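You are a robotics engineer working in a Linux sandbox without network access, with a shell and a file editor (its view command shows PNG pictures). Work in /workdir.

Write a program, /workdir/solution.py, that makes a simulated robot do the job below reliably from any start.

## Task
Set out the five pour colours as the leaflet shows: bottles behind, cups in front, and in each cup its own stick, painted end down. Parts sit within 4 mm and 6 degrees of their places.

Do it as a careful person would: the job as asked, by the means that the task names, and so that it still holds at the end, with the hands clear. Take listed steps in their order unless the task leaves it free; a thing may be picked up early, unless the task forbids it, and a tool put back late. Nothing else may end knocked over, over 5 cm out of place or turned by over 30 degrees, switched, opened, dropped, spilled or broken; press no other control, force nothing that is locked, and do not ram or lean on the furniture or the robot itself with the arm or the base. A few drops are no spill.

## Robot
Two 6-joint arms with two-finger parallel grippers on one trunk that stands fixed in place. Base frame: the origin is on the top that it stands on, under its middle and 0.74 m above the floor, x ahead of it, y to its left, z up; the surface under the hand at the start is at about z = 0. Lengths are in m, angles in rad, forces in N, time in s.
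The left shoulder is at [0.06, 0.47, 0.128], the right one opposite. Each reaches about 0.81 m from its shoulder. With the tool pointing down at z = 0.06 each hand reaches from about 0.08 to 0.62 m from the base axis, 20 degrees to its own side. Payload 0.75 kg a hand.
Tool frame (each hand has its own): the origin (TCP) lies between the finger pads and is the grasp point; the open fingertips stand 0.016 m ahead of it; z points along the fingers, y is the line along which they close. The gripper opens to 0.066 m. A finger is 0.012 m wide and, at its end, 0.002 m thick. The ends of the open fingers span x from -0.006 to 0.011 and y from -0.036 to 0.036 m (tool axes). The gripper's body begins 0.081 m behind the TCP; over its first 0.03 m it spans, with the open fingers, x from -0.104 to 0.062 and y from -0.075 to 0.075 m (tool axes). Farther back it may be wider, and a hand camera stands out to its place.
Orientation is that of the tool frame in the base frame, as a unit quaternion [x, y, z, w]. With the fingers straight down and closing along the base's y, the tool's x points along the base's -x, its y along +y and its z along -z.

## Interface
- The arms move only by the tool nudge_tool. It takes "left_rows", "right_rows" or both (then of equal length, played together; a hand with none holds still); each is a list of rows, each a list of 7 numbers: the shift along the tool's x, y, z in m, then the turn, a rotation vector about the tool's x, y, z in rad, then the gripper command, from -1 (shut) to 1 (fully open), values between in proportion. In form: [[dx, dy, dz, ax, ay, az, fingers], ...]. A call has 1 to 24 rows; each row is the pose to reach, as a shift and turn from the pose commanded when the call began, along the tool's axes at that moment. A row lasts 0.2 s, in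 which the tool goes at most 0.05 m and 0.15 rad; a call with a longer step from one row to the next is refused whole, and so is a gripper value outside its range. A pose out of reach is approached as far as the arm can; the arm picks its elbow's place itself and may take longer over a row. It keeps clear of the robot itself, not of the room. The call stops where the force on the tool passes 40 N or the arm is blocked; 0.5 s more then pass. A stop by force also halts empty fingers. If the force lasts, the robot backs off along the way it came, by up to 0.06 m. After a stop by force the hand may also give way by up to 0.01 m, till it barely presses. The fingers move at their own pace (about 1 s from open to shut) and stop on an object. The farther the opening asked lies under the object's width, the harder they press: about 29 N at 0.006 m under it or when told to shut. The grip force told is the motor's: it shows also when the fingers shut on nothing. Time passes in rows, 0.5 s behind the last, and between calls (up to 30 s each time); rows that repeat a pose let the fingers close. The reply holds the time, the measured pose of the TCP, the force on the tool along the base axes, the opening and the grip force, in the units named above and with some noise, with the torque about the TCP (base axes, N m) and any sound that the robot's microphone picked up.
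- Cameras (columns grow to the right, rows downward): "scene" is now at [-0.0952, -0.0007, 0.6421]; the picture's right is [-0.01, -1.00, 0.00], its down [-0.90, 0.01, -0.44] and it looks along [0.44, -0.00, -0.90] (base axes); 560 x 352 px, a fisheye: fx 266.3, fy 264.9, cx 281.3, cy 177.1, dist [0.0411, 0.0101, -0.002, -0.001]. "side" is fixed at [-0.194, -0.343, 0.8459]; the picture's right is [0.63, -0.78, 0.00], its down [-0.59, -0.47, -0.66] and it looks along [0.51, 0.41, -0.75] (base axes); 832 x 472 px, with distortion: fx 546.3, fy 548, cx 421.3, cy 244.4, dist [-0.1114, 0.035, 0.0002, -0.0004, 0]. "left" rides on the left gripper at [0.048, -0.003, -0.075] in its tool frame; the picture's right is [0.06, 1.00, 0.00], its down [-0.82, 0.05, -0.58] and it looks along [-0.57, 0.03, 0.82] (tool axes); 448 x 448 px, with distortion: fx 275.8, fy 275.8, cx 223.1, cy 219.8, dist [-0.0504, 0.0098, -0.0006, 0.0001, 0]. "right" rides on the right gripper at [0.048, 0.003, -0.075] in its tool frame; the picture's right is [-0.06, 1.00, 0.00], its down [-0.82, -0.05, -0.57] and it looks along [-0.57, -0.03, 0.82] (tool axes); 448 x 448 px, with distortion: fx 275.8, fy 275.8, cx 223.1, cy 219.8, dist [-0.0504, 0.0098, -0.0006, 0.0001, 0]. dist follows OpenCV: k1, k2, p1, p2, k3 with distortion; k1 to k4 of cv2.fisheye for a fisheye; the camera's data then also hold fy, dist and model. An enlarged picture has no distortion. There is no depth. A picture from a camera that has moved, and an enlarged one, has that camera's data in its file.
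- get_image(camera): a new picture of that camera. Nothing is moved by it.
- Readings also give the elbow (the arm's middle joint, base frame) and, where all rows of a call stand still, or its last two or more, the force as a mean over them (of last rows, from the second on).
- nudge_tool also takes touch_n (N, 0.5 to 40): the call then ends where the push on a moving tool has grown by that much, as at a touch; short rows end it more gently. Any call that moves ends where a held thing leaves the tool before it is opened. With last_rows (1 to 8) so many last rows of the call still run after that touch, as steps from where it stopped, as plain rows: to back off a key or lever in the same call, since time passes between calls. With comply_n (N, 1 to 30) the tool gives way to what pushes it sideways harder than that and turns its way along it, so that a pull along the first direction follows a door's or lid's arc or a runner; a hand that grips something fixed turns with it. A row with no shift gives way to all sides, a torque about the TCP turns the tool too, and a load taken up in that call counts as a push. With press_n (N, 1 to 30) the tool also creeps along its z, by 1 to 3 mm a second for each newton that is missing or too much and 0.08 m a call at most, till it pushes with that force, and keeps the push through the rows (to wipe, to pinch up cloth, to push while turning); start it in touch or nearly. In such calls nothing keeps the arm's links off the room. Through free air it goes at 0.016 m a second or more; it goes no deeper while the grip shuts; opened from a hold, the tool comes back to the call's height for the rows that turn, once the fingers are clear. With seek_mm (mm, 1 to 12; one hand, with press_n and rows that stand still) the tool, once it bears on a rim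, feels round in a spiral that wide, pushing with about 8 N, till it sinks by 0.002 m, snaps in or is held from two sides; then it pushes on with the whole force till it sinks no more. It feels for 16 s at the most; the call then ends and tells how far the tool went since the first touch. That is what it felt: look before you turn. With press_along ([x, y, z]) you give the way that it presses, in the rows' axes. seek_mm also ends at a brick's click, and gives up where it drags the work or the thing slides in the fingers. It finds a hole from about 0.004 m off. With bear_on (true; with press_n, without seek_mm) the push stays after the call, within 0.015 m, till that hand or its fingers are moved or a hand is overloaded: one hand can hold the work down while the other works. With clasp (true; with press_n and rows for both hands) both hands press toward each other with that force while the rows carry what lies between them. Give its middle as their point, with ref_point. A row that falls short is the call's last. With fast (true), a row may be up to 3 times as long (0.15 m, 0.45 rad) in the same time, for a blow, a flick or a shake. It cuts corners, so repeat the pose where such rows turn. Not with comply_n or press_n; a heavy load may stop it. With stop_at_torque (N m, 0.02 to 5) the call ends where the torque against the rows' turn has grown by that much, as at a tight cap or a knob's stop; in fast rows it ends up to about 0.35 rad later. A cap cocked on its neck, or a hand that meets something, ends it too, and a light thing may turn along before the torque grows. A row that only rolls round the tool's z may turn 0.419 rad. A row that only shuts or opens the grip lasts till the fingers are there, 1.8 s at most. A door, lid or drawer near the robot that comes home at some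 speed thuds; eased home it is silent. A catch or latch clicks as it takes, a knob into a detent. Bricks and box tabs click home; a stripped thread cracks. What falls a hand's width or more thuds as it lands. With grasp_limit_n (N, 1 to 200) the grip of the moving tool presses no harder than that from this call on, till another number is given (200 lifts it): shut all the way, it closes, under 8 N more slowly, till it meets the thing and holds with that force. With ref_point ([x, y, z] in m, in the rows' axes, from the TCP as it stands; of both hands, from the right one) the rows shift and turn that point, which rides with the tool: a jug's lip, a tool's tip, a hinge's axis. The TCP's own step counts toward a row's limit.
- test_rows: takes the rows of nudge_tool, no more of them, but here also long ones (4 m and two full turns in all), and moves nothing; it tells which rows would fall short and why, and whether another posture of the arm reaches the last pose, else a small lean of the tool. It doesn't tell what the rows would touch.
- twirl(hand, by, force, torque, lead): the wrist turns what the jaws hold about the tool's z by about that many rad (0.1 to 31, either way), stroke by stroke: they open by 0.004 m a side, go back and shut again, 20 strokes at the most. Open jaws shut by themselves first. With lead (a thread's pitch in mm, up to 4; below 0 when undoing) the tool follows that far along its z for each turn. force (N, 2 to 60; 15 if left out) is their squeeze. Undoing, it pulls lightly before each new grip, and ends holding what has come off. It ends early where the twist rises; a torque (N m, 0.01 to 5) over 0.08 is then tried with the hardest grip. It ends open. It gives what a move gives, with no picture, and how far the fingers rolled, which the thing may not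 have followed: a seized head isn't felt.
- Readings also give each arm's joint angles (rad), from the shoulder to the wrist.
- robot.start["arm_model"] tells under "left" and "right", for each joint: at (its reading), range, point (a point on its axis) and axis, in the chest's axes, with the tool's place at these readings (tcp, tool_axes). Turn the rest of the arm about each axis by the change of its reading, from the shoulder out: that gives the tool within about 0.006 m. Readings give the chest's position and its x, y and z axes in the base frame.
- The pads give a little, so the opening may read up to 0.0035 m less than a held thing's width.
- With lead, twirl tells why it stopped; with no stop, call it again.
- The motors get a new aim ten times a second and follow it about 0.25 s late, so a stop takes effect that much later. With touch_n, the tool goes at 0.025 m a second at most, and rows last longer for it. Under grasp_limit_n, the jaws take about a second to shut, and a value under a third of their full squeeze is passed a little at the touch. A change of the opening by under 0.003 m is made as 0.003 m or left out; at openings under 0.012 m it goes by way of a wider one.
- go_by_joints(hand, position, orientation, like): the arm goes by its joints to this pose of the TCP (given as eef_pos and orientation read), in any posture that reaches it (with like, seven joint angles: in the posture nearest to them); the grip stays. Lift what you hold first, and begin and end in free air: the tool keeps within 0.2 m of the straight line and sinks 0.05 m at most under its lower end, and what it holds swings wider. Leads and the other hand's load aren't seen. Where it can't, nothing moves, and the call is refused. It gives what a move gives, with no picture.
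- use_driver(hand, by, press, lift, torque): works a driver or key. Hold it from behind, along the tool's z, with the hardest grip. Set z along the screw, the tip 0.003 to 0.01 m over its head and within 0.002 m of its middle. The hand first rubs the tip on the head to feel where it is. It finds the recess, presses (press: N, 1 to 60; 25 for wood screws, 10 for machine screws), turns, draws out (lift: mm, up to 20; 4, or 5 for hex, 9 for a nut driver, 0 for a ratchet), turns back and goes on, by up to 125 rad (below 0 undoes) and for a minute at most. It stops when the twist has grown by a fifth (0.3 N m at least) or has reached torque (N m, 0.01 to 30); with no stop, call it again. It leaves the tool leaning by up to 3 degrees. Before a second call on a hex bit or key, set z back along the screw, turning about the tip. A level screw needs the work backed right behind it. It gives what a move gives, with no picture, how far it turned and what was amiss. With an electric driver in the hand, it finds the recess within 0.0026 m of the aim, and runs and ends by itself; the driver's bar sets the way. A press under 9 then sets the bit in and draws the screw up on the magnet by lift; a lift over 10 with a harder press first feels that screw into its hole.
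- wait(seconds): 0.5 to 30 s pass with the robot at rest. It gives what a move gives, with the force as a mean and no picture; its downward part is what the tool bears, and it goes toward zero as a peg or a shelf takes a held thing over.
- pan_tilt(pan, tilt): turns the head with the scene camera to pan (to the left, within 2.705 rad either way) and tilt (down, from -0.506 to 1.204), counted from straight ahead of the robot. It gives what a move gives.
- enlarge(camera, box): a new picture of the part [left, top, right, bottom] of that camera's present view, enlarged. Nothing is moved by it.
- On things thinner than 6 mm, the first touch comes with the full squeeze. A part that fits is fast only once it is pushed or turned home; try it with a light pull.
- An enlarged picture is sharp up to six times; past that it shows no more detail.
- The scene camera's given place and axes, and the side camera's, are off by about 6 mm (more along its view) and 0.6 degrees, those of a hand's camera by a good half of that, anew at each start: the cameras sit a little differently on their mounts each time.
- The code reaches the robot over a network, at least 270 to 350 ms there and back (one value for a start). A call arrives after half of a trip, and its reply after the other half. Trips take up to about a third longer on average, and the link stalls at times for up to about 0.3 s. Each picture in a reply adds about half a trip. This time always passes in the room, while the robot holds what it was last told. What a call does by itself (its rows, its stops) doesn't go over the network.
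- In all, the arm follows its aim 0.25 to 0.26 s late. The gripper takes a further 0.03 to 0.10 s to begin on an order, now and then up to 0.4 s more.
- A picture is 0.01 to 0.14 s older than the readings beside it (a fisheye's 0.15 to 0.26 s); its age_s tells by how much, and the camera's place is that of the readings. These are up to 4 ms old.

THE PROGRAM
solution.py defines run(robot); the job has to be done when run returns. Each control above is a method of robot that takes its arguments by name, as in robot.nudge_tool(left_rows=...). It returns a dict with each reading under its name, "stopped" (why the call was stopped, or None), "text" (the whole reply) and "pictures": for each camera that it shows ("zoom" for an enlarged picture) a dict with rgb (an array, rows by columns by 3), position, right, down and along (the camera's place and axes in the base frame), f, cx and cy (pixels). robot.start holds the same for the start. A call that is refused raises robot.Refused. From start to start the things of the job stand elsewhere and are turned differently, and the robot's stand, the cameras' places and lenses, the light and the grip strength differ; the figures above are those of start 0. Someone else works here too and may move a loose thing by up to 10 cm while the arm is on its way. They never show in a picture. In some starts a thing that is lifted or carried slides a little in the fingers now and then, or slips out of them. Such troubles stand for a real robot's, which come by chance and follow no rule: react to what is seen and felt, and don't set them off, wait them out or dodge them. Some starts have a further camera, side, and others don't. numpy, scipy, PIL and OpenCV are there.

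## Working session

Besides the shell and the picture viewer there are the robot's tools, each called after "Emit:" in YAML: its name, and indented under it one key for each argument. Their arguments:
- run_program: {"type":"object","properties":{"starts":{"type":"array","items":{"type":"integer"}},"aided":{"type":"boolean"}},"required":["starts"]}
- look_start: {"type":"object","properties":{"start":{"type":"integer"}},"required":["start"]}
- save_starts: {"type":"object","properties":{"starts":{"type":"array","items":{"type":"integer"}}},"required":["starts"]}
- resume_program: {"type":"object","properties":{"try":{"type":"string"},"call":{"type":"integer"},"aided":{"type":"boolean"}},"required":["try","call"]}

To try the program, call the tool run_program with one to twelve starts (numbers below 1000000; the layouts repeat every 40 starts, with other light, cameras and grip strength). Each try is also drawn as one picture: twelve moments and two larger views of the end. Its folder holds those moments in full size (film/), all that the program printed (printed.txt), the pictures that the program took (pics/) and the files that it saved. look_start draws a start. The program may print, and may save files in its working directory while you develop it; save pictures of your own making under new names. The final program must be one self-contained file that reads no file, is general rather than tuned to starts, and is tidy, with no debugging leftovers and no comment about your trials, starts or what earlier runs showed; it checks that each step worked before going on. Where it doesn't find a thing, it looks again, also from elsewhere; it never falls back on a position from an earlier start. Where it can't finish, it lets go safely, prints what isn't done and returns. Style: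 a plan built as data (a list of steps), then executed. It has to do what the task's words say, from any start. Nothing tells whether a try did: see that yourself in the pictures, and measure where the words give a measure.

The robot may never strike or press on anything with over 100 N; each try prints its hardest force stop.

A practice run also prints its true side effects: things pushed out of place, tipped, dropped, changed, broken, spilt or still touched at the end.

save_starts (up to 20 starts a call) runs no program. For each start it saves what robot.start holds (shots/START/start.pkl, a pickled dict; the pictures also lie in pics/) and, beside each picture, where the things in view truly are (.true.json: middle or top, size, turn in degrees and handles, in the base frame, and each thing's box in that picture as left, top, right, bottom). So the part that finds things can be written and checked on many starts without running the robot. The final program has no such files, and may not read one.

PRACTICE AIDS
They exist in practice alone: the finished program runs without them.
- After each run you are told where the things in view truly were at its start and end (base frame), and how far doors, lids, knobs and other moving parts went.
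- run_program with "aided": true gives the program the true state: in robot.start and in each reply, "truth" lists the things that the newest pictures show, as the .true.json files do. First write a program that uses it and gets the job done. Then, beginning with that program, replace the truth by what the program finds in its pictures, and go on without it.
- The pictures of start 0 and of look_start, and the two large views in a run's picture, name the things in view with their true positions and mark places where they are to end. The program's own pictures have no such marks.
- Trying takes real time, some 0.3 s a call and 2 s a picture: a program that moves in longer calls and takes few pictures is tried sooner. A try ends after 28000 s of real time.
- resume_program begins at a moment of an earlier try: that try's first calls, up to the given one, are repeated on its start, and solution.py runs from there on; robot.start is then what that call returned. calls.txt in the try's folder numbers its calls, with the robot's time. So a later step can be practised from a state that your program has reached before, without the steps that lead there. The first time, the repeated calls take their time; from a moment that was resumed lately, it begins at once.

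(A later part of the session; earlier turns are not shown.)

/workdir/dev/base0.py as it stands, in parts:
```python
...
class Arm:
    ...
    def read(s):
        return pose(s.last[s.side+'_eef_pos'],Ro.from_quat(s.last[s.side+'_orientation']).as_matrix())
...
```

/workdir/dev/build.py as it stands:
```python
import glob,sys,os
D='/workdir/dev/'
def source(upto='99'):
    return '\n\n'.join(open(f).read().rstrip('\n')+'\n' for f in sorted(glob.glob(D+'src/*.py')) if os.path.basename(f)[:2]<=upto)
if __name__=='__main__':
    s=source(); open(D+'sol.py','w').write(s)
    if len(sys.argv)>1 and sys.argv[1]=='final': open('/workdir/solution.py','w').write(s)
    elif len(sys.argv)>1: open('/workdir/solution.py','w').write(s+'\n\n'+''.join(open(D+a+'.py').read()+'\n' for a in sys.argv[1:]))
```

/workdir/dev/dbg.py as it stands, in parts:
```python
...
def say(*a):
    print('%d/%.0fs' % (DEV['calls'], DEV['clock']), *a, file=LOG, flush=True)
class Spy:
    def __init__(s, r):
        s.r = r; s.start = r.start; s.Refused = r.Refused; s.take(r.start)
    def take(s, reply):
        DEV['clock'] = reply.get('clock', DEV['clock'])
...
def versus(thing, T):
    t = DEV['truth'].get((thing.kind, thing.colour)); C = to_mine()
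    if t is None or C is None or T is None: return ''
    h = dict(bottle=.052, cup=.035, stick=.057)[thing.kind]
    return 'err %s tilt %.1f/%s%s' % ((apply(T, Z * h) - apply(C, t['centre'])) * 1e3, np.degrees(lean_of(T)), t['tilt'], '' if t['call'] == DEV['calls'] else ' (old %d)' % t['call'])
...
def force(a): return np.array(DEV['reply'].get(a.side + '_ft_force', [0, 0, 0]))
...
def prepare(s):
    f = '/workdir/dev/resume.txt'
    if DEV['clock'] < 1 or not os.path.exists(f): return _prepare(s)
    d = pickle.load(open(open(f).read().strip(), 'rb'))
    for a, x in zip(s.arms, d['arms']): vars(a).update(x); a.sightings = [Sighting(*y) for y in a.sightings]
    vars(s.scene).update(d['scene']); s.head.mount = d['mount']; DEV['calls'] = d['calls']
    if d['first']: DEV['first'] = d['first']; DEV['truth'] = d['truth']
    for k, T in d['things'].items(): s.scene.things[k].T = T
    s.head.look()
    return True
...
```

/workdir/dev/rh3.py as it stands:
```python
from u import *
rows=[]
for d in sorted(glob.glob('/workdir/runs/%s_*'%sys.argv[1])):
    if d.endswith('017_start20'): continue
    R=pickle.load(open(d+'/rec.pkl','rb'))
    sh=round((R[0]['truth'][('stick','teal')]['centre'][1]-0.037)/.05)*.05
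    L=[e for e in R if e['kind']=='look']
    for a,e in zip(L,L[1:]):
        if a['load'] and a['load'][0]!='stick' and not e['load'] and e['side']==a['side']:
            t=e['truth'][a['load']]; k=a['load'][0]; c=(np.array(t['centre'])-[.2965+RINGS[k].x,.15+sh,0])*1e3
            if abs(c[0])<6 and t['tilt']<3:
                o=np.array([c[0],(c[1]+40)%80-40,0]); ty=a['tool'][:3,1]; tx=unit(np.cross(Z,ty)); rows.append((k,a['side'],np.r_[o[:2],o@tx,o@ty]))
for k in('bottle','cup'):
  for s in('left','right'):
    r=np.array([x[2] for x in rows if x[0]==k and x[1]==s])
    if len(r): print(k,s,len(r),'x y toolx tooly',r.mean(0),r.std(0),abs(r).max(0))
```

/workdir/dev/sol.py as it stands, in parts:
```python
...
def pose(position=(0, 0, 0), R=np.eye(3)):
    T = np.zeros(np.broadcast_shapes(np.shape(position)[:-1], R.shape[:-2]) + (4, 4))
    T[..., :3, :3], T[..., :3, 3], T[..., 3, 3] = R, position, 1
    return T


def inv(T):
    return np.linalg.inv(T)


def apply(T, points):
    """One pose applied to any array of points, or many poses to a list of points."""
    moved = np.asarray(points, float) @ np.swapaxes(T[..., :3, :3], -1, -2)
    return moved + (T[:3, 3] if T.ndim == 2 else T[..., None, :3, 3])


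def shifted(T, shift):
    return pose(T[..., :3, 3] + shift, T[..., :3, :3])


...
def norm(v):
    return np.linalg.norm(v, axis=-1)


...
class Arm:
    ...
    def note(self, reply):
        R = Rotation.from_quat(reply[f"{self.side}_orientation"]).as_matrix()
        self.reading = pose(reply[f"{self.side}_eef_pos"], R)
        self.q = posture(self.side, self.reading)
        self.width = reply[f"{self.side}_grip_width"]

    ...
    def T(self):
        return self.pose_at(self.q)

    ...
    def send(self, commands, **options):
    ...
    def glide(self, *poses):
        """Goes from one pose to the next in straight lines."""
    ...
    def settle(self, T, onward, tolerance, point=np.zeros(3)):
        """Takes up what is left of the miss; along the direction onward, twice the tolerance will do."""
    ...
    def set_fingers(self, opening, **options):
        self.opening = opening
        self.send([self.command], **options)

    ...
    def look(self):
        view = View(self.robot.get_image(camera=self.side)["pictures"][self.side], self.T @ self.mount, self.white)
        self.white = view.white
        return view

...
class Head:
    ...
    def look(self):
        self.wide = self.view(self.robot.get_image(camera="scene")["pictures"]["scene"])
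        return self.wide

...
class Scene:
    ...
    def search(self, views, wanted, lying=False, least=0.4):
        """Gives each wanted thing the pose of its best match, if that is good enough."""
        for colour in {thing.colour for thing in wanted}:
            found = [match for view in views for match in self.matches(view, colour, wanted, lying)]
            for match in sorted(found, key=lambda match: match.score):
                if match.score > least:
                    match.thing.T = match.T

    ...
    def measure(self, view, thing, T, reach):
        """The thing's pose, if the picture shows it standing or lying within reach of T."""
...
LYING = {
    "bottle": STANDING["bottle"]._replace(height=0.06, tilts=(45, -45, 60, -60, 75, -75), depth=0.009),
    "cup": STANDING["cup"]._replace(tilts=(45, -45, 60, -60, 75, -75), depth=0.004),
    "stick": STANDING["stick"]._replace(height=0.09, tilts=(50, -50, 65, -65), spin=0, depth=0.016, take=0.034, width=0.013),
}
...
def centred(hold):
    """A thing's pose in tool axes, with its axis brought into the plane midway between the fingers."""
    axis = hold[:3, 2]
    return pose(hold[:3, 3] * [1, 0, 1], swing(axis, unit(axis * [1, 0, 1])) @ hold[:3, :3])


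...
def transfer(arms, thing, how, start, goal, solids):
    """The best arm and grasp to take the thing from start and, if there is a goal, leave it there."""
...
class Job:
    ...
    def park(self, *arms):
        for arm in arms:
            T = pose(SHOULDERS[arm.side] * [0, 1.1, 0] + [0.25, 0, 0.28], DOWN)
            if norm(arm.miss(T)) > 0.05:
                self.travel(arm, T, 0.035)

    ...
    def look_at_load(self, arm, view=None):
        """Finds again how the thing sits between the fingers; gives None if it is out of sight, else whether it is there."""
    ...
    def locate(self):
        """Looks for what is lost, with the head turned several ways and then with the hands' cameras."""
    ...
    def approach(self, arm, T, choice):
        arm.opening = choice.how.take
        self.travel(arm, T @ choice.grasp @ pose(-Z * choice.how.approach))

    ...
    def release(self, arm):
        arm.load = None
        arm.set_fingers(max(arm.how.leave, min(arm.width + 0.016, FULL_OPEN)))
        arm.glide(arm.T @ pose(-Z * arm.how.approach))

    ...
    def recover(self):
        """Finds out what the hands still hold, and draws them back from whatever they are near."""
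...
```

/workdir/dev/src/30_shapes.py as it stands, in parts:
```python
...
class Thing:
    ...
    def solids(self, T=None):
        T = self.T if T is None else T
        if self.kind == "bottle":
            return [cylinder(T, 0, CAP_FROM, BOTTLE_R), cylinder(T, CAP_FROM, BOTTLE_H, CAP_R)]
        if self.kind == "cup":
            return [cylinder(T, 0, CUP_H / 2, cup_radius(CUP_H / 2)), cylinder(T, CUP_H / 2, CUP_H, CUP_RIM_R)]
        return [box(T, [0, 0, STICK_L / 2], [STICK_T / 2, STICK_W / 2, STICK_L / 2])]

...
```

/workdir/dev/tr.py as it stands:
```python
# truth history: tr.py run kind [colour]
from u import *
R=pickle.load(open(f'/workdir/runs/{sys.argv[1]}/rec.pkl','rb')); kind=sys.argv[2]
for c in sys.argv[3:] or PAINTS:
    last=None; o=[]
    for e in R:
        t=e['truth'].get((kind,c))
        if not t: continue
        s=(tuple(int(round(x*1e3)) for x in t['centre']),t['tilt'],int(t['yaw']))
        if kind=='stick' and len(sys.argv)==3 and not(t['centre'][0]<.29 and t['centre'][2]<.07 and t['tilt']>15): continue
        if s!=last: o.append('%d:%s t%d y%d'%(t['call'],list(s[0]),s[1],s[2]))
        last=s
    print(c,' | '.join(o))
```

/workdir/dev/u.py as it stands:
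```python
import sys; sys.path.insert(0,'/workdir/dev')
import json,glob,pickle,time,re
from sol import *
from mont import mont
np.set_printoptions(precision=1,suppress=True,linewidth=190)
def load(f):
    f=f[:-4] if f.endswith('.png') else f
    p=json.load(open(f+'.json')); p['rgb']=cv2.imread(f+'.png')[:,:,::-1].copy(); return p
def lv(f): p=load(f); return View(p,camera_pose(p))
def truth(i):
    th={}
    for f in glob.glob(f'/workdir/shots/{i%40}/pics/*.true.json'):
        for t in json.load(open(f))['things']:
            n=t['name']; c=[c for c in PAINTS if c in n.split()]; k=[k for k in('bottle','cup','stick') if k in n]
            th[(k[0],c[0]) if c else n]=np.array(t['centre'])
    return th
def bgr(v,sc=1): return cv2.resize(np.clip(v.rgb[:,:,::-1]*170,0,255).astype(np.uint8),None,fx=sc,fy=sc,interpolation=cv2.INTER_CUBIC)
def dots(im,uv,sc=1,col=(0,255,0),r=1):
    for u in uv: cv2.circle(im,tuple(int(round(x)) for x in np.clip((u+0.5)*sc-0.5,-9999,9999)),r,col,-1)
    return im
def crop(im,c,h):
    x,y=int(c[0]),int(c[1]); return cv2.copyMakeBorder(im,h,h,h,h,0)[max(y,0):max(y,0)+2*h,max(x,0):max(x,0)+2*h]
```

```bash
cd /workdir; sed -n '/STEP/,$p' runs/020_start24/log.txt | grep -v "fit tray" | head -64 | cut -c1-200; python3 dev/tr.py 020_start24 bottle violet | cut -c1-900
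```

```text
58/145s STEP Step(kind='bottle', colour='violet', column=2) real 93
59/145s  PICK right the violet bottle tilt 10 cost 0.5 [ 241.  -296.2    0. ] err [ 1.8 -1.1 -0. ] tilt 0.0/0
61/153s    travel right [ 235.  -302.1  128. ] miss [ 0.7 -0.4 -1.5  4.8 -2.3  2.8]
63/153s    fit bottle_violet 117 0.73 moved [ 0.4  0.5 -1.8 -7.7  3.7 -0. ] err [ 1.4 -0.3 -1.8] tilt 0.5/0
64/158s       glide r [-0.2  0.3 -0.6 -3.2 -0.8 -1.9] F [0.5 0.4 3.5] w 56.1
64/158s       settle r [-0.2  0.3 -0.6 -3.2 -0.8 -1.9] F [0.5 0.4 3.5] w 56.1
65/160s    fingers right 30.8 14.4 [ 0.2 -0.1  3.5]
66/162s       glide r [-0.3  0.1  0.8 -2.  -0.4 -0.3] F [-0.6  0.6 -6.6] w 30.8
67/162s    fit bottle_violet 66 0.58 moved [ -2.2   1.6   1.2   4.6 -10.1  -0.5] err [ 1.3 -0.5 -0.4] tilt 0.3/0
67/162s    fit bottle_violet 35 0.31 moved [-1.3  2.   0.6 20.7  1.3 -0.4] err [ 2.9 -0.9 -1.5] tilt 0.8/0
67/162s    fit bottle_violet 35 0.28 moved [-1.2  1.5  0.6 19.6  3.9 -0.8] err [ 6.8  3.3 -9.2] tilt 4.5/0
67/162s    fit bottle_violet 74 0.64 moved [-0.1  0.1  0.2  2.2  0.4  0. ] err [ 1.2 -0.5 -0.2] tilt 0.3/0
67/162s    hold True [ -0.    2.9  -1.4   3.1 -11.4  -0. ]
67/162s  PLACE right the violet bottle [324.5  49.5  12. ]
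68/167s REPLY nudge_tool STOPPED stopped in row 11 (right hand): the held thing left the tool; the commanded pose is now the measured one ["right joints allow a turn about the tool's z of: [2.793, -3.
68/167s TROUBLE the right arm stopped: stopped in row 11 (right hand): the held thing left the tool; the commanded pose is now the measured one
74/176s    fingers right 25.1 0.0 [-0.6 -1.4 -1.2]
76/180s       glide r [ 0.2 -1.8  1.  -6.2 -1.4 -2.8] F [ 1.  -0.2 -4.5] w 25.1
76/180s   RECOVERED ['None', 'None']
78/187s    travel right [ 250.  -516.7  278.7] miss [ 0.  -0.3  1.3 -1.9  0.2  0. ]
85/192s   LOCATE lost []
86/192s  PICK right the violet bottle tilt -60 cost 6.4 [ 210.5 -260.7   16. ] err [-0.1  0.  -0. ] tilt 90.0/90
89/205s    travel right [ 137.7 -319.6   82.8] miss [-0.6 -0.5 -1.2  6.1 -4.1  0.7]
91/205s    fit bottle_violet 101 0.69 moved [ 0.4  1.8 -0.5  4.5 -5.5 17. ] err [ 3.8  1.2 -0.8] tilt 90.4/90
93/211s       glide r [  0.9  -1.4  -3.2 -12.2   1.5  16.5] F [-13.4 -11.   20.8] w 56.1
95/214s REPLY nudge_tool STOPPED stopped in row 3 (right hand): the force on the tool passed its limit at 48 N (the readings are from after the stop); the commanded pose is now the measured one ["righ
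95/214s TROUBLE the right arm stopped: stopped in row 3 (right hand): the force on the tool passed its limit at 48 N (the readings are from after the stop); the commanded pose is now the measured one
102/224s       glide r [-0.6 -1.3  1.2  4.5 -4.2 -1.2] F [ 1.6  1.  -5.2] w 56.1
102/224s   RECOVERED ['None', 'None']
103/224s  PICK right the violet bottle tilt -60 cost 7.5 [ 213.9 -258.9   15.5] err [ 3.8  1.2 -0.8] tilt 90.4/90
105/230s    travel right [ 140.4 -319.7   80.8] miss [ 0.8 -0.1 -0.4 -1.2 -3.3 -1.8]
107/230s    fit bottle_violet 114 0.69 moved [-0.2  0.2  0.2 -1.8  2.1  0.3] err [ 3.7  0.4 -0.5] tilt 90.2/90
108/235s       glide r [  0.3  -1.   -2.7 -11.3  -1.8  14.2] F [-18.4 -13.3  27.5] w 55.9
108/235s       settle r [  0.3  -1.   -2.7 -11.3  -1.8  14.2] F [-18.4 -13.3  27.5] w 55.9
109/236s REPLY nudge_tool STOPPED stopped in row 1 (right hand): the force on the tool passed its limit at 56 N (the readings are from after the stop); the commanded pose is now the measured one ["rig
109/236s TROUBLE the right arm stopped: stopped in row 1 (right hand): the force on the tool passed its limit at 56 N (the readings are from after the stop); the commanded pose is now the measured one
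115/244s    fingers right 65.8 0.1 [-2.8 -1.   2.3]
117/248s       glide r [ 0.7 -0.5 -1.2 -1.9 -3.2 -1.4] F [ 1.6  1.2 -4.1] w 66.0
117/248s   RECOVERED ['None', 'None']
118/248s  PICK right the violet bottle tilt -60 cost 7.7 [ 213.7 -259.7   15.8] err [ 3.7  0.4 -0.5] tilt 90.2/90
119/252s    travel right [ 140.  -320.5   81.6] miss [ 1.2 -0.  -0.7  2.  -2.3 -3.3]
121/252s    fit bottle_violet 110 0.67 moved [ 0.4 -0.1 -0.3  0.5 -0.6 -0.5] err [ 4.   0.2 -0.8] tilt 90.3/90
122/257s       glide r [ 0.6 -0.3 -3.  -5.7  8.4 -3.6] F [-9.4 -7.5 14.5] w 56.1
122/257s       settle r [ 0.6 -0.3 -3.  -5.7  8.4 -3.6] F [-9.4 -7.5 14.5] w 56.1
123/259s REPLY nudge_tool STOPPED stopped in row 1 (right hand): the force on the tool passed its limit at 48 N (the readings are from after the stop); the commanded pose is now the measured one ["rig
123/259s TROUBLE the right arm stopped: stopped in row 1 (right hand): the force on the tool passed its limit at 48 N (the readings are from after the stop); the commanded pose is now the measured one
129/267s    fingers right 64.9 0.0 [-2.   2.1  0.4]
131/271s       glide r [ 0.9 -0.  -0.   3.6 -0.8 -8.2] F [ 0.8  1.1 -4.2] w 65.1
131/271s   RECOVERED ['None', 'None']
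132/271s  PICK right the violet bottle tilt -60 cost 8.4 [ 214.1 -259.8   15.5] err [ 1.   3.2 -0.8] tilt 90.3/90
133/275s    travel right [ 141.  -319.7   80.4] miss [ 0.5 -0.9  0.2 -2.6  0.8 -6. ]
135/275s    fit bottle_violet 115 0.71 moved [ 0.2 -0.2  0.5 -1.1  1.4 -4.3] err [ 3.1  0.2 -0.2] tilt 90.2/90
136/280s REPLY nudge_tool STOPPED stopped in row 12 (right hand): the force on the tool passed its limit at 43 N (the readings are from after the stop); the commanded pose is now the measured one ["ri
136/280s TROUBLE the right arm stopped: stopped in row 12 (right hand): the force on the tool passed its limit at 43 N (the readings are from after the stop); the commanded pose is now the measured on
143/291s       glide r [-0.8 -1.2  0.1  1.  -4.1 -3.2] F [ 1.8  0.9 -5.4] w 56.3
143/291s   RECOVERED ['None', 'None']
143/291s STEP Step(kind='bottle', colour='berry', column=3) real 193
144/291s  PICK right the berry bottle tilt -0 cost 0.4 [ 319.6 -195.9    0. ] err [ 1.  -0.4  0. ] tilt 0.0/0
148/302s    travel right [ 321.6 -193.9  126. ] miss [-0.2  0.4  1.   4.7 -4.8 -2.9]
150/302s    fit bottle_berry 107 0.69 moved [ 0.7 -0.5 -2.9 -7.5  6.9 -0. ] err [ 0.  -0.5 -2.9] tilt 0.6/0
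151/306s       glide r [ 0.7 -0.5  0.6 -1.9  5.  -0.6] F [-0.6  0.1  0.8] w 56.3
151/306s       settle r [ 0.7 -0.5  0.6 -1.9  5.  -0.6] F [-0.6  0.1  0.8] w 56.3
152/309s    fingers right 30.8 15.7 [0.1 0.2 3.1]
153/311s       glide r [-0.2 -1.5  2.1 -3.5 -2.6 -1.1] F [ 0.7  1.  -6.2] w 30.8
violet 7:[245, -294, 52] t0 y-113 | 67:[242, -292, 76] t0 y-113 | 81:[176, -292, 16] t90 y-50 | 135:[179, -295, 16] t90 y-50 | 406:[173, -287, 16] t90 y-51
```

```bash
cd /workdir; n=$(grep -n "colour='berry', column=3" runs/020_start24/log.txt | sed -n 3p | cut -d: -f1); sed -n "$n,+34p" runs/020_start24/log.txt | cut -c1-190;  python3 dev/tr.py 020_start24 stick berry | cut -c1-500; grep -B6 -A22 "left the tool" runs/020_start13/log.txt | grep -v "fit tray" | cut -c1-150 | head -40
```

```text
571/1142s STEP Step(kind='stick', colour='berry', column=3) real 901
573/1142s    fit stick_berry 52 0.95 moved [  3.5  -5.1  -1.1 -53.4 -18.    3.9] err [ 0.1  0.5 -1.2] tilt 3.2/3
573/1142s  PICK right the berry stick tilt -30 cost 3.0 [ 449.  -100.2    4.9] err [ 0.1  0.5 -1.2] tilt 3.2/3
575/1152s    travel right [ 448.2 -123.9  150.7] miss [-1.5  0.9  0.6  0.2 -0.4 -7.8]
577/1156s       glide r [ 0.7  0.4 -0.3  3.5  1.2 -1.3] F [1.1 0.3 3.6] w 25.7
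577/1156s       settle r [ 0.7  0.4 -0.3  3.5  1.2 -1.3] F [1.1 0.3 3.6] w 25.7
578/1157s    fingers right 0.9 33.3 [-1.6 -2.7  4.2]
579/1160s       glide r [ 0.8 -0.4  1.7 -2.3  3.9 -2.3] F [ 1.4  0.9 -3.6] w 1.1
580/1160s    fit stick_berry 48 0.89 moved [ 0.8 -0.1  0.4  1.6 15.9  3.3] err [0.9 0.4 0.1] tilt 2.8/3
580/1160s    fit stick_berry 50 0.88 moved [ 0.2 -0.2 -1.6 -0.3  6.2  4.4] err [0.2 0.5 0.2] tilt 3.0/3
580/1160s    hold True [ 0.9  1.5 -0.6 15.6  1.9  4.2]
580/1160s  HANDOVER right
580/1160s TROUBLE the hands find no place to pass the berry stick
586/1168s    fit stick_berry 47 0.89 moved [ 0.6  0.3 -0.6 -0.4 11.5  7.3] err [ 0.4  0.5 -0.4] tilt 2.9/3
586/1168s    fit stick_berry 51 0.89 moved [ 1.6 -0.2 -1.4 -1.1  3.2  7.1] err [-1.1  0.8  0.8] tilt 3.1/3
586/1168s    hold True [-0.1 -0.  -0.  -0.   0.  -9. ]
587/1171s       glide r [-0.7  0.2 -0.1  3.   3.3  2.4] F [ 1.3  0.6 -4.2] w 1.1
587/1171s   RECOVERED ['None', 'the berry stick']
587/1171s  HANDOVER right
587/1171s TROUBLE the hands find no place to pass the berry stick
593/1178s    fit stick_berry 47 0.89 moved [ 1.5 -0.6 -0.6  4.7 15.8  5.1] err [ 0.9 -0.4 -0.6] tilt 2.8/3
593/1178s    fit stick_berry 50 0.88 moved [ 2.  -0.8 -1.1  1.6  5.3  6.2] err [ 0.5 -0.3 -0.8] tilt 3.2/3
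593/1178s    hold True [ 0.2  0.3  0.5  6.6  5.2 -2.8]
593/1178s   RECOVERED ['None', 'the berry stick']
593/1178s  HANDOVER right
593/1178s TROUBLE the hands find no place to pass the berry stick
599/1185s    fit stick_berry 47 0.90 moved [ 1.5 -1.  -0.8 -2.5 16.9  7.6] err [ 1.9  0.  -1.1] tilt 2.7/3
599/1185s    fit stick_berry 48 0.87 moved [ 0.9 -1.1 -1.5 -3.4 16.3  9.9] err [0.1 0.4 0.7] tilt 2.8/3
599/1185s    hold True [-0.5  0.4  0.   5.1 -1.9 -6.7]
599/1185s   RECOVERED ['None', 'the berry stick']
599/1185s  HANDOVER right
599/1185s TROUBLE the hands find no place to pass the berry stick
605/1193s    fit stick_berry 46 0.88 moved [ 1.1 -0.5 -0.4  1.2 20.9  6.8] err [ 1.3  0.1 -0.3] tilt 2.6/3
605/1193s    fit stick_berry 47 0.90 moved [ 1.1 -0.5 -0.5  0.1 18.4  7.3] err [ 1.   0.2 -0. ] tilt 2.7/3
605/1193s    hold True [ 0.2 -0.3 -0.   7.2  1.8 -4.7]
berry 7:[455, -98, 63] t3 y-90 | 580:[455, -97, 106] t3 y-91 | 586:[456, -97, 110] t3 y-91 | 593:[457, -97, 141] t3 y-91 | 599:[457, -97, 144] t3 y-91 | 605:[458, -97, 145] t3 y-91 | 611:[458, -97, 146] t3 y-91 | 628:[194, -125, 1] t90 y32
130/289s    fit bottle_teal 44 0.40 moved [  0.6   0.5   1.9  -0.3 -10.   -0.2] err [ 0.5  0.4 -0.8] tilt 0.5/0
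130/289s    fit bottle_teal 74 0.69 moved [ 0.2  0.1  0.7 -8.8 -9.9 -0.1] err [ 0.1  0.4 -0.5] tilt 0.2/0
130/289s    fit bottle_teal 74 0.69 moved [-0.2  0.5  0.5 -2.2 -2.3 -0.1] err [ 0.   0.4 -0.5] tilt 0.2/0
130/289s    fit bottle_teal 75 0.69 moved [-0.8 -0.   0.2 -2.2  8.1  0.1] err [ 0.1  0.4 -0.5] tilt 0.2/0
130/289s    hold True [ 0.5  0.2 -2.2  0.4 -3.2  0.1]
130/289s  PLACE left the teal bottle [325.7 176.2  12. ]
131/294s REPLY nudge_tool STOPPED stopped in row 10 (left hand): the held thing left the tool; the commanded pose is now the measured one ["left joint
131/294s TROUBLE the left arm stopped: stopped in row 10 (left hand): the held thing left the tool; the commanded pose is now the measured one
137/302s    fingers left 25.0 0.0 [-0.5  1.2 -0.2]
139/306s       glide l [-0.4  0.3 -0.1  2.7  0.9 -0.3] F [-0.3 -2.1 -3.8] w 25.0
139/306s   RECOVERED ['None', 'None']
141/314s    travel left [251.1 516.5 280.4] miss [-1.1  0.5 -0.4 -2.  -0.3  0.1]
148/318s   LOCATE lost []
149/318s  PICK left the teal bottle tilt -0 cost 0.6 [259.5  98.5  12. ] err [ 2.3  1.2 -0. ] tilt 0.0/0
152/329s    travel left [262.8  95.3 140.9] miss [-0.4  3.1 -1.9  8.8  1.3  1.2]
154/329s    fit bottle_teal 58 0.52 moved [-0.  -0.8 -3.1 -1.4  9.   0. ] err [ 0.7  0.4 -3.1] tilt 0.5/0
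155/334s       glide l [-0.7  0.7  0.6 -1.2 -3.  -0.8] F [ 0.2 -1.2  3.8] w 56.0
155/334s       settle l [-0.7  0.7  0.6 -1.2 -3.  -0.8] F [ 0.2 -1.2  3.8] w 56.0
156/336s    fingers left 30.9 14.7 [-0.2  0.   2.5]
157/338s       glide l [ 0.   0.2  1.8  0.2 -0.2  2.7] F [ 0.4 -1.8 -5. ] w 30.9
158/338s    fit bottle_teal 57 0.48 moved [-0.8  0.2  2.5 -1.2  0.4 -0. ] err [-0.1  0.6 -0.3] tilt 0.6/0
158/338s    fit bottle_teal 72 0.61 moved [-0.2  0.2  0.7 -0.8 -3.7 -0. ] err [-0.1  0.6 -0.2] tilt 0.3/0
158/338s    fit bottle_teal 60 0.50 moved [-0.1  0.1  0.3 -1.2 -2.5 -0. ] err [-0.2  0.5 -0.2] tilt 0.4/0
158/338s    fit bottle_teal 62 0.52 moved [ 0.1 -0.1  0.1 -0.5 -3.1  0. ] err [-0.2  0.5 -0.2] tilt 0.4/0
158/338s    hold True [ 0.7  0.2 -2.7  0.8 -3.7  0.1]
158/338s  PLACE left the teal bottle [325.7 176.2  12. ]
159/343s    travel left [328.6 174.7 114.8] miss [-0.9 -0.4  0.2  1.7  4.5  2.6]
160/343s    fit bottle_teal 61 0.48 moved [-0.5  0.4 -0.1  1.3  9.1 -0.1] err [-0.7  0.6 -0.3] tilt 0.2/1
160/343s    fit bottle_teal 77 0.61 moved [ -0.1  -0.    0.5 -11.7  -2.9  -0.1] err [-0.6  0.5 -0.2] tilt 0.4/1
160/343s    fit bottle_teal 77 0.61 moved [ -0.1  -0.    0.5 -11.7  -2.9  -0.1] err [-0.6  0.5 -0.2] tilt 0.4/1
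```

```bash
cd /workdir; python3 - <<'E'
import glob,re,numpy as np
for d in sorted(glob.glob('runs/020_*')):
    L=open(d+'/log.txt').read().split('\n'); print(d, 'hits',sum('not go down' in l for l in L))
    for i,l in enumerate(L):
        m=re.search(r'hold (True|False) \[([^\]]*)\]',l)
        if m:
            v=np.array(m.group(2).split(),float)
            if np.linalg.norm(v[:3])>5.5 or m.group(1)=='False':
                prev=[x.split()[1] for x in L[max(i-16,0):i] if x.split()[1] not in('fit','learn')]
                print('  ',l.split('/')[0],m.group(1),re.search(r'fit (\w+)',L[i-1]).group(1),v,prev[-3:],L[i-1][L[i-1].find(' err'):])
E
cd dev; python3 rh3.py 020; cat lo.py; cat ../runs/020_start24/printed.txt | head -3 | cut -c1-300
```

```text
runs/020_start10 hits 0
runs/020_start13 hits 0
runs/020_start19 hits 0
   200 True bottle_copper [ -5.5  -2.3  23.   30.2 -64.9   2.1] ['hold', 'PLACE', 'travel']  err [ 2.1 -1.6 -1.6] tilt 4.1/1
   349 True stick_violet [ -2.1  -2.6   6.   -0.6 -29.6 -32.5] ['settle', 'fingers', 'glide']  err [-0.9  0.8 -0.5] tilt 4.1/4
runs/020_start20 hits 0
runs/020_start22 hits 0
runs/020_start23 hits 1
runs/020_start24 hits 0
   491 False stick_copper [ 0.  0.  0. -0.  0.  0.] ['settle', 'fingers', 'glide']  err [ 3.4 -2.2 30.4] tilt 1.5/5
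   497 False stick_copper [ 0.  0.  0. -0.  0.  0.] ['glide', 'hold', 'TROUBLE']  err [ 3.7 -9.7 56.8] tilt 8.3/5
   521 True stick_copper [ -2.9  -1.9   4.6  18.2 -39.9  22.6] ['hold', 'HANDOVER', 'travel']  err [ 6.5  2.2 -4.4] tilt 14.4/16
runs/020_start5 hits 0
   405 True stick_gold [ 5.6  2.4 -0.7 -5.9 14.7 15.4] ['hold', 'PLACE', 'travel']  err [ 1.1 -0.3 -1.1] tilt 25.9/26
bottle left 19 x y toolx tooly [-0.1 -0.2 -0.1 -0.3] [0.7 0.8 0.9 0.5] [1.5 1.  1.7 1.8]
bottle right 20 x y toolx tooly [ 0.1  0.6 -0.5  0.2] [0.5 0.5 0.5 0.5] [0.5 1.  1.1 1. ]
cup left 40 x y toolx tooly [ 0.5 -1.  -1.1 -0.3] [0.6 0.7 0.5 0.8] [1.5 2.  1.9 1.7]
from u import *
R=[e for e in pickle.load(open(f'/workdir/runs/015_start5/rec.pkl','rb')) if e['kind']=='zoom' and 250<e['picture']['call']<262]
ims=[]
for e in R:
    v=View(e['picture'],e['T'],e['white']); sc=Scene(None); sc.tray=e['tray']; sc.card=e['card']; sc.rack=e['rack']
    for k,T in e['things'].items(): sc.things[k].T=T
    th=sc.things['bottle','copper']; th.T=None; im=bgr(v)
    for m in sc.matches(v,'copper',[th],True):
        print(e['picture']['call'],'%.2f'%m.score,m.T[:3,3]*1e3,m.T[:3,2]*100); dots(im,project_outline(v,th.outline,m.T,[])[1])
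    ims.append(im)
mont(ims,3,'/tmp/m.png')
violet bottle: the right arm stopped: stopped in row 11 (right hand): the held thing left the tool; the commanded pose is now the measured one
violet bottle: the right arm stopped: stopped in row 3 (right hand): the force on the tool passed its limit at 48 N (the readings are from after the stop); the commanded pose is now the measured one
violet bottle: the right arm stopped: stopped in row 1 (right hand): the force on the tool passed its limit at 56 N (the readings are from after the stop); the commanded pose is now the measured one
```

```bash
cd /workdir/dev; ls ../runs/020_start24/states | tail -22 | tr '\n' ' '; python3 - <<'E'
s=open('dbg.py').read()
s=s.replace("s.r = r; s.start = r.start; s.Refused = r.Refused; s.take(r.start)\n","""s.r = r; s.start = dict(r.start); s.Refused = r.Refused
        if r.start.get('clock', 0) > 1:
            s.start = dict(r.wait(seconds=0.5)); s.start['pictures'] = {c: r.get_image(camera=c)['pictures'][c] for c in ('left', 'right')}
        s.take(s.start)
""")
s=s.replace("for a, x in zip(s.arms, d['arms']): vars(a).update(x);","for a, x in zip(s.arms, d['arms']): vars(a).update(x, anchored=False, mishaps=[]); a.note(s.robot.start);")
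open('dbg.py','w').write(s)
E
cat > exp4.py <<'E'
def run(robot):
    robot=Spy(robot); job=Job(robot); job.prepare(); job.park(*job.arms); st=job.scene.things['stick','berry']; arm=job.arms[1]
    def text(): return [l for l in DEV['reply']['text'].split('\n') if not l.startswith(('left', 'right', 'chest', 'head', 'clock'))]
    try:
      for tilt,mode in[(90,'press'),(90,'touch'),(75,'press'),(65,'press'),(55,'press'),(65,'touch')]:
        st.T=None; job.locate()
        if st.T is None: break
        how=LYING['stick']._replace(height=.06,tilts=(tilt,-tilt),depth=.026)
        c=transfer([arm],st,how,st.T,None,job.scene.solids(st)); say('TRY',tilt,mode,c.cost,versus(st,st.T))
        if c.cost==np.inf: continue
        job.approach(arm,st.T,c); st.T=job.scene.measure(arm.look(),st,st.T,.012); T=st.T; tool=T@c.grasp
        arm.glide(tool@pose(-Z*.04),tool); arm.settle(tool,tool[:3,2],.002)
        tip=lambda: apply(arm.T,[[-.006,0,.016],[.011,0,.016]])[:,2].min()*1e3
        say('tip',tip())
        try:
            if mode=='press':
                down=(arm.command[:3,:3].T@-Z).tolist()
                arm.send([arm.command]*6,press_n=3,press_along=down); say('pressed',tip(),force(arm),text())
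                arm.opening=0; arm.send([arm.command]*7,grasp_limit_n=20); say('shut',tip(),force(arm),arm.width,text())
            else:
                try: arm.send(shifted(arm.command,np.outer(np.arange(1,9)*.002,-Z)),touch_n=5)
                except Trouble: pass
                say('touched',tip(),force(arm),text()); arm.set_fingers(0,grasp_limit_n=20); say('shut',tip(),force(arm),arm.width,text())
            hold=inv(arm.T)@T
            arm.send([shifted(arm.command,.02*Z),shifted(arm.command,.05*Z)]); arm.anchored=False; say('lifted',tip(),arm.width)
            arm.load,arm.hold,arm.how,st.T=st,centred(hold),how,None
            arm.glide(shifted(arm.T,.01*Z)); job.look_at_load(arm); arm.look(); say('truth',DEV['truth']['stick','berry'])
            arm.glide(shifted(tool,.002*Z)); job.release(arm)
        except Trouble as t: job.recover()
    except Exception: say(traceback.format_exc())
    pickle.dump(REC,open('rec.pkl','wb'))
E
python3 build.py dbg exp4
```

```text
704_cup_teal.pkl 704_cup_violet.pkl 704_stick_berry.pkl 704_stick_copper.pkl 704_stick_gold.pkl 704_stick_teal.pkl 704_stick_violet.pkl 775_bottle_violet.pkl 848_bottle_berry.pkl 848_bottle_copper.pkl 848_bottle_gold.pkl 848_bottle_teal.pkl 848_cup_berry.pkl 848_cup_copper.pkl 848_cup_gold.pkl 848_cup_teal.pkl 848_cup_violet.pkl 848_stick_berry.pkl 848_stick_copper.pkl 848_stick_gold.pkl 848_stick_teal.pkl 848_stick_violet.pkl 
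```

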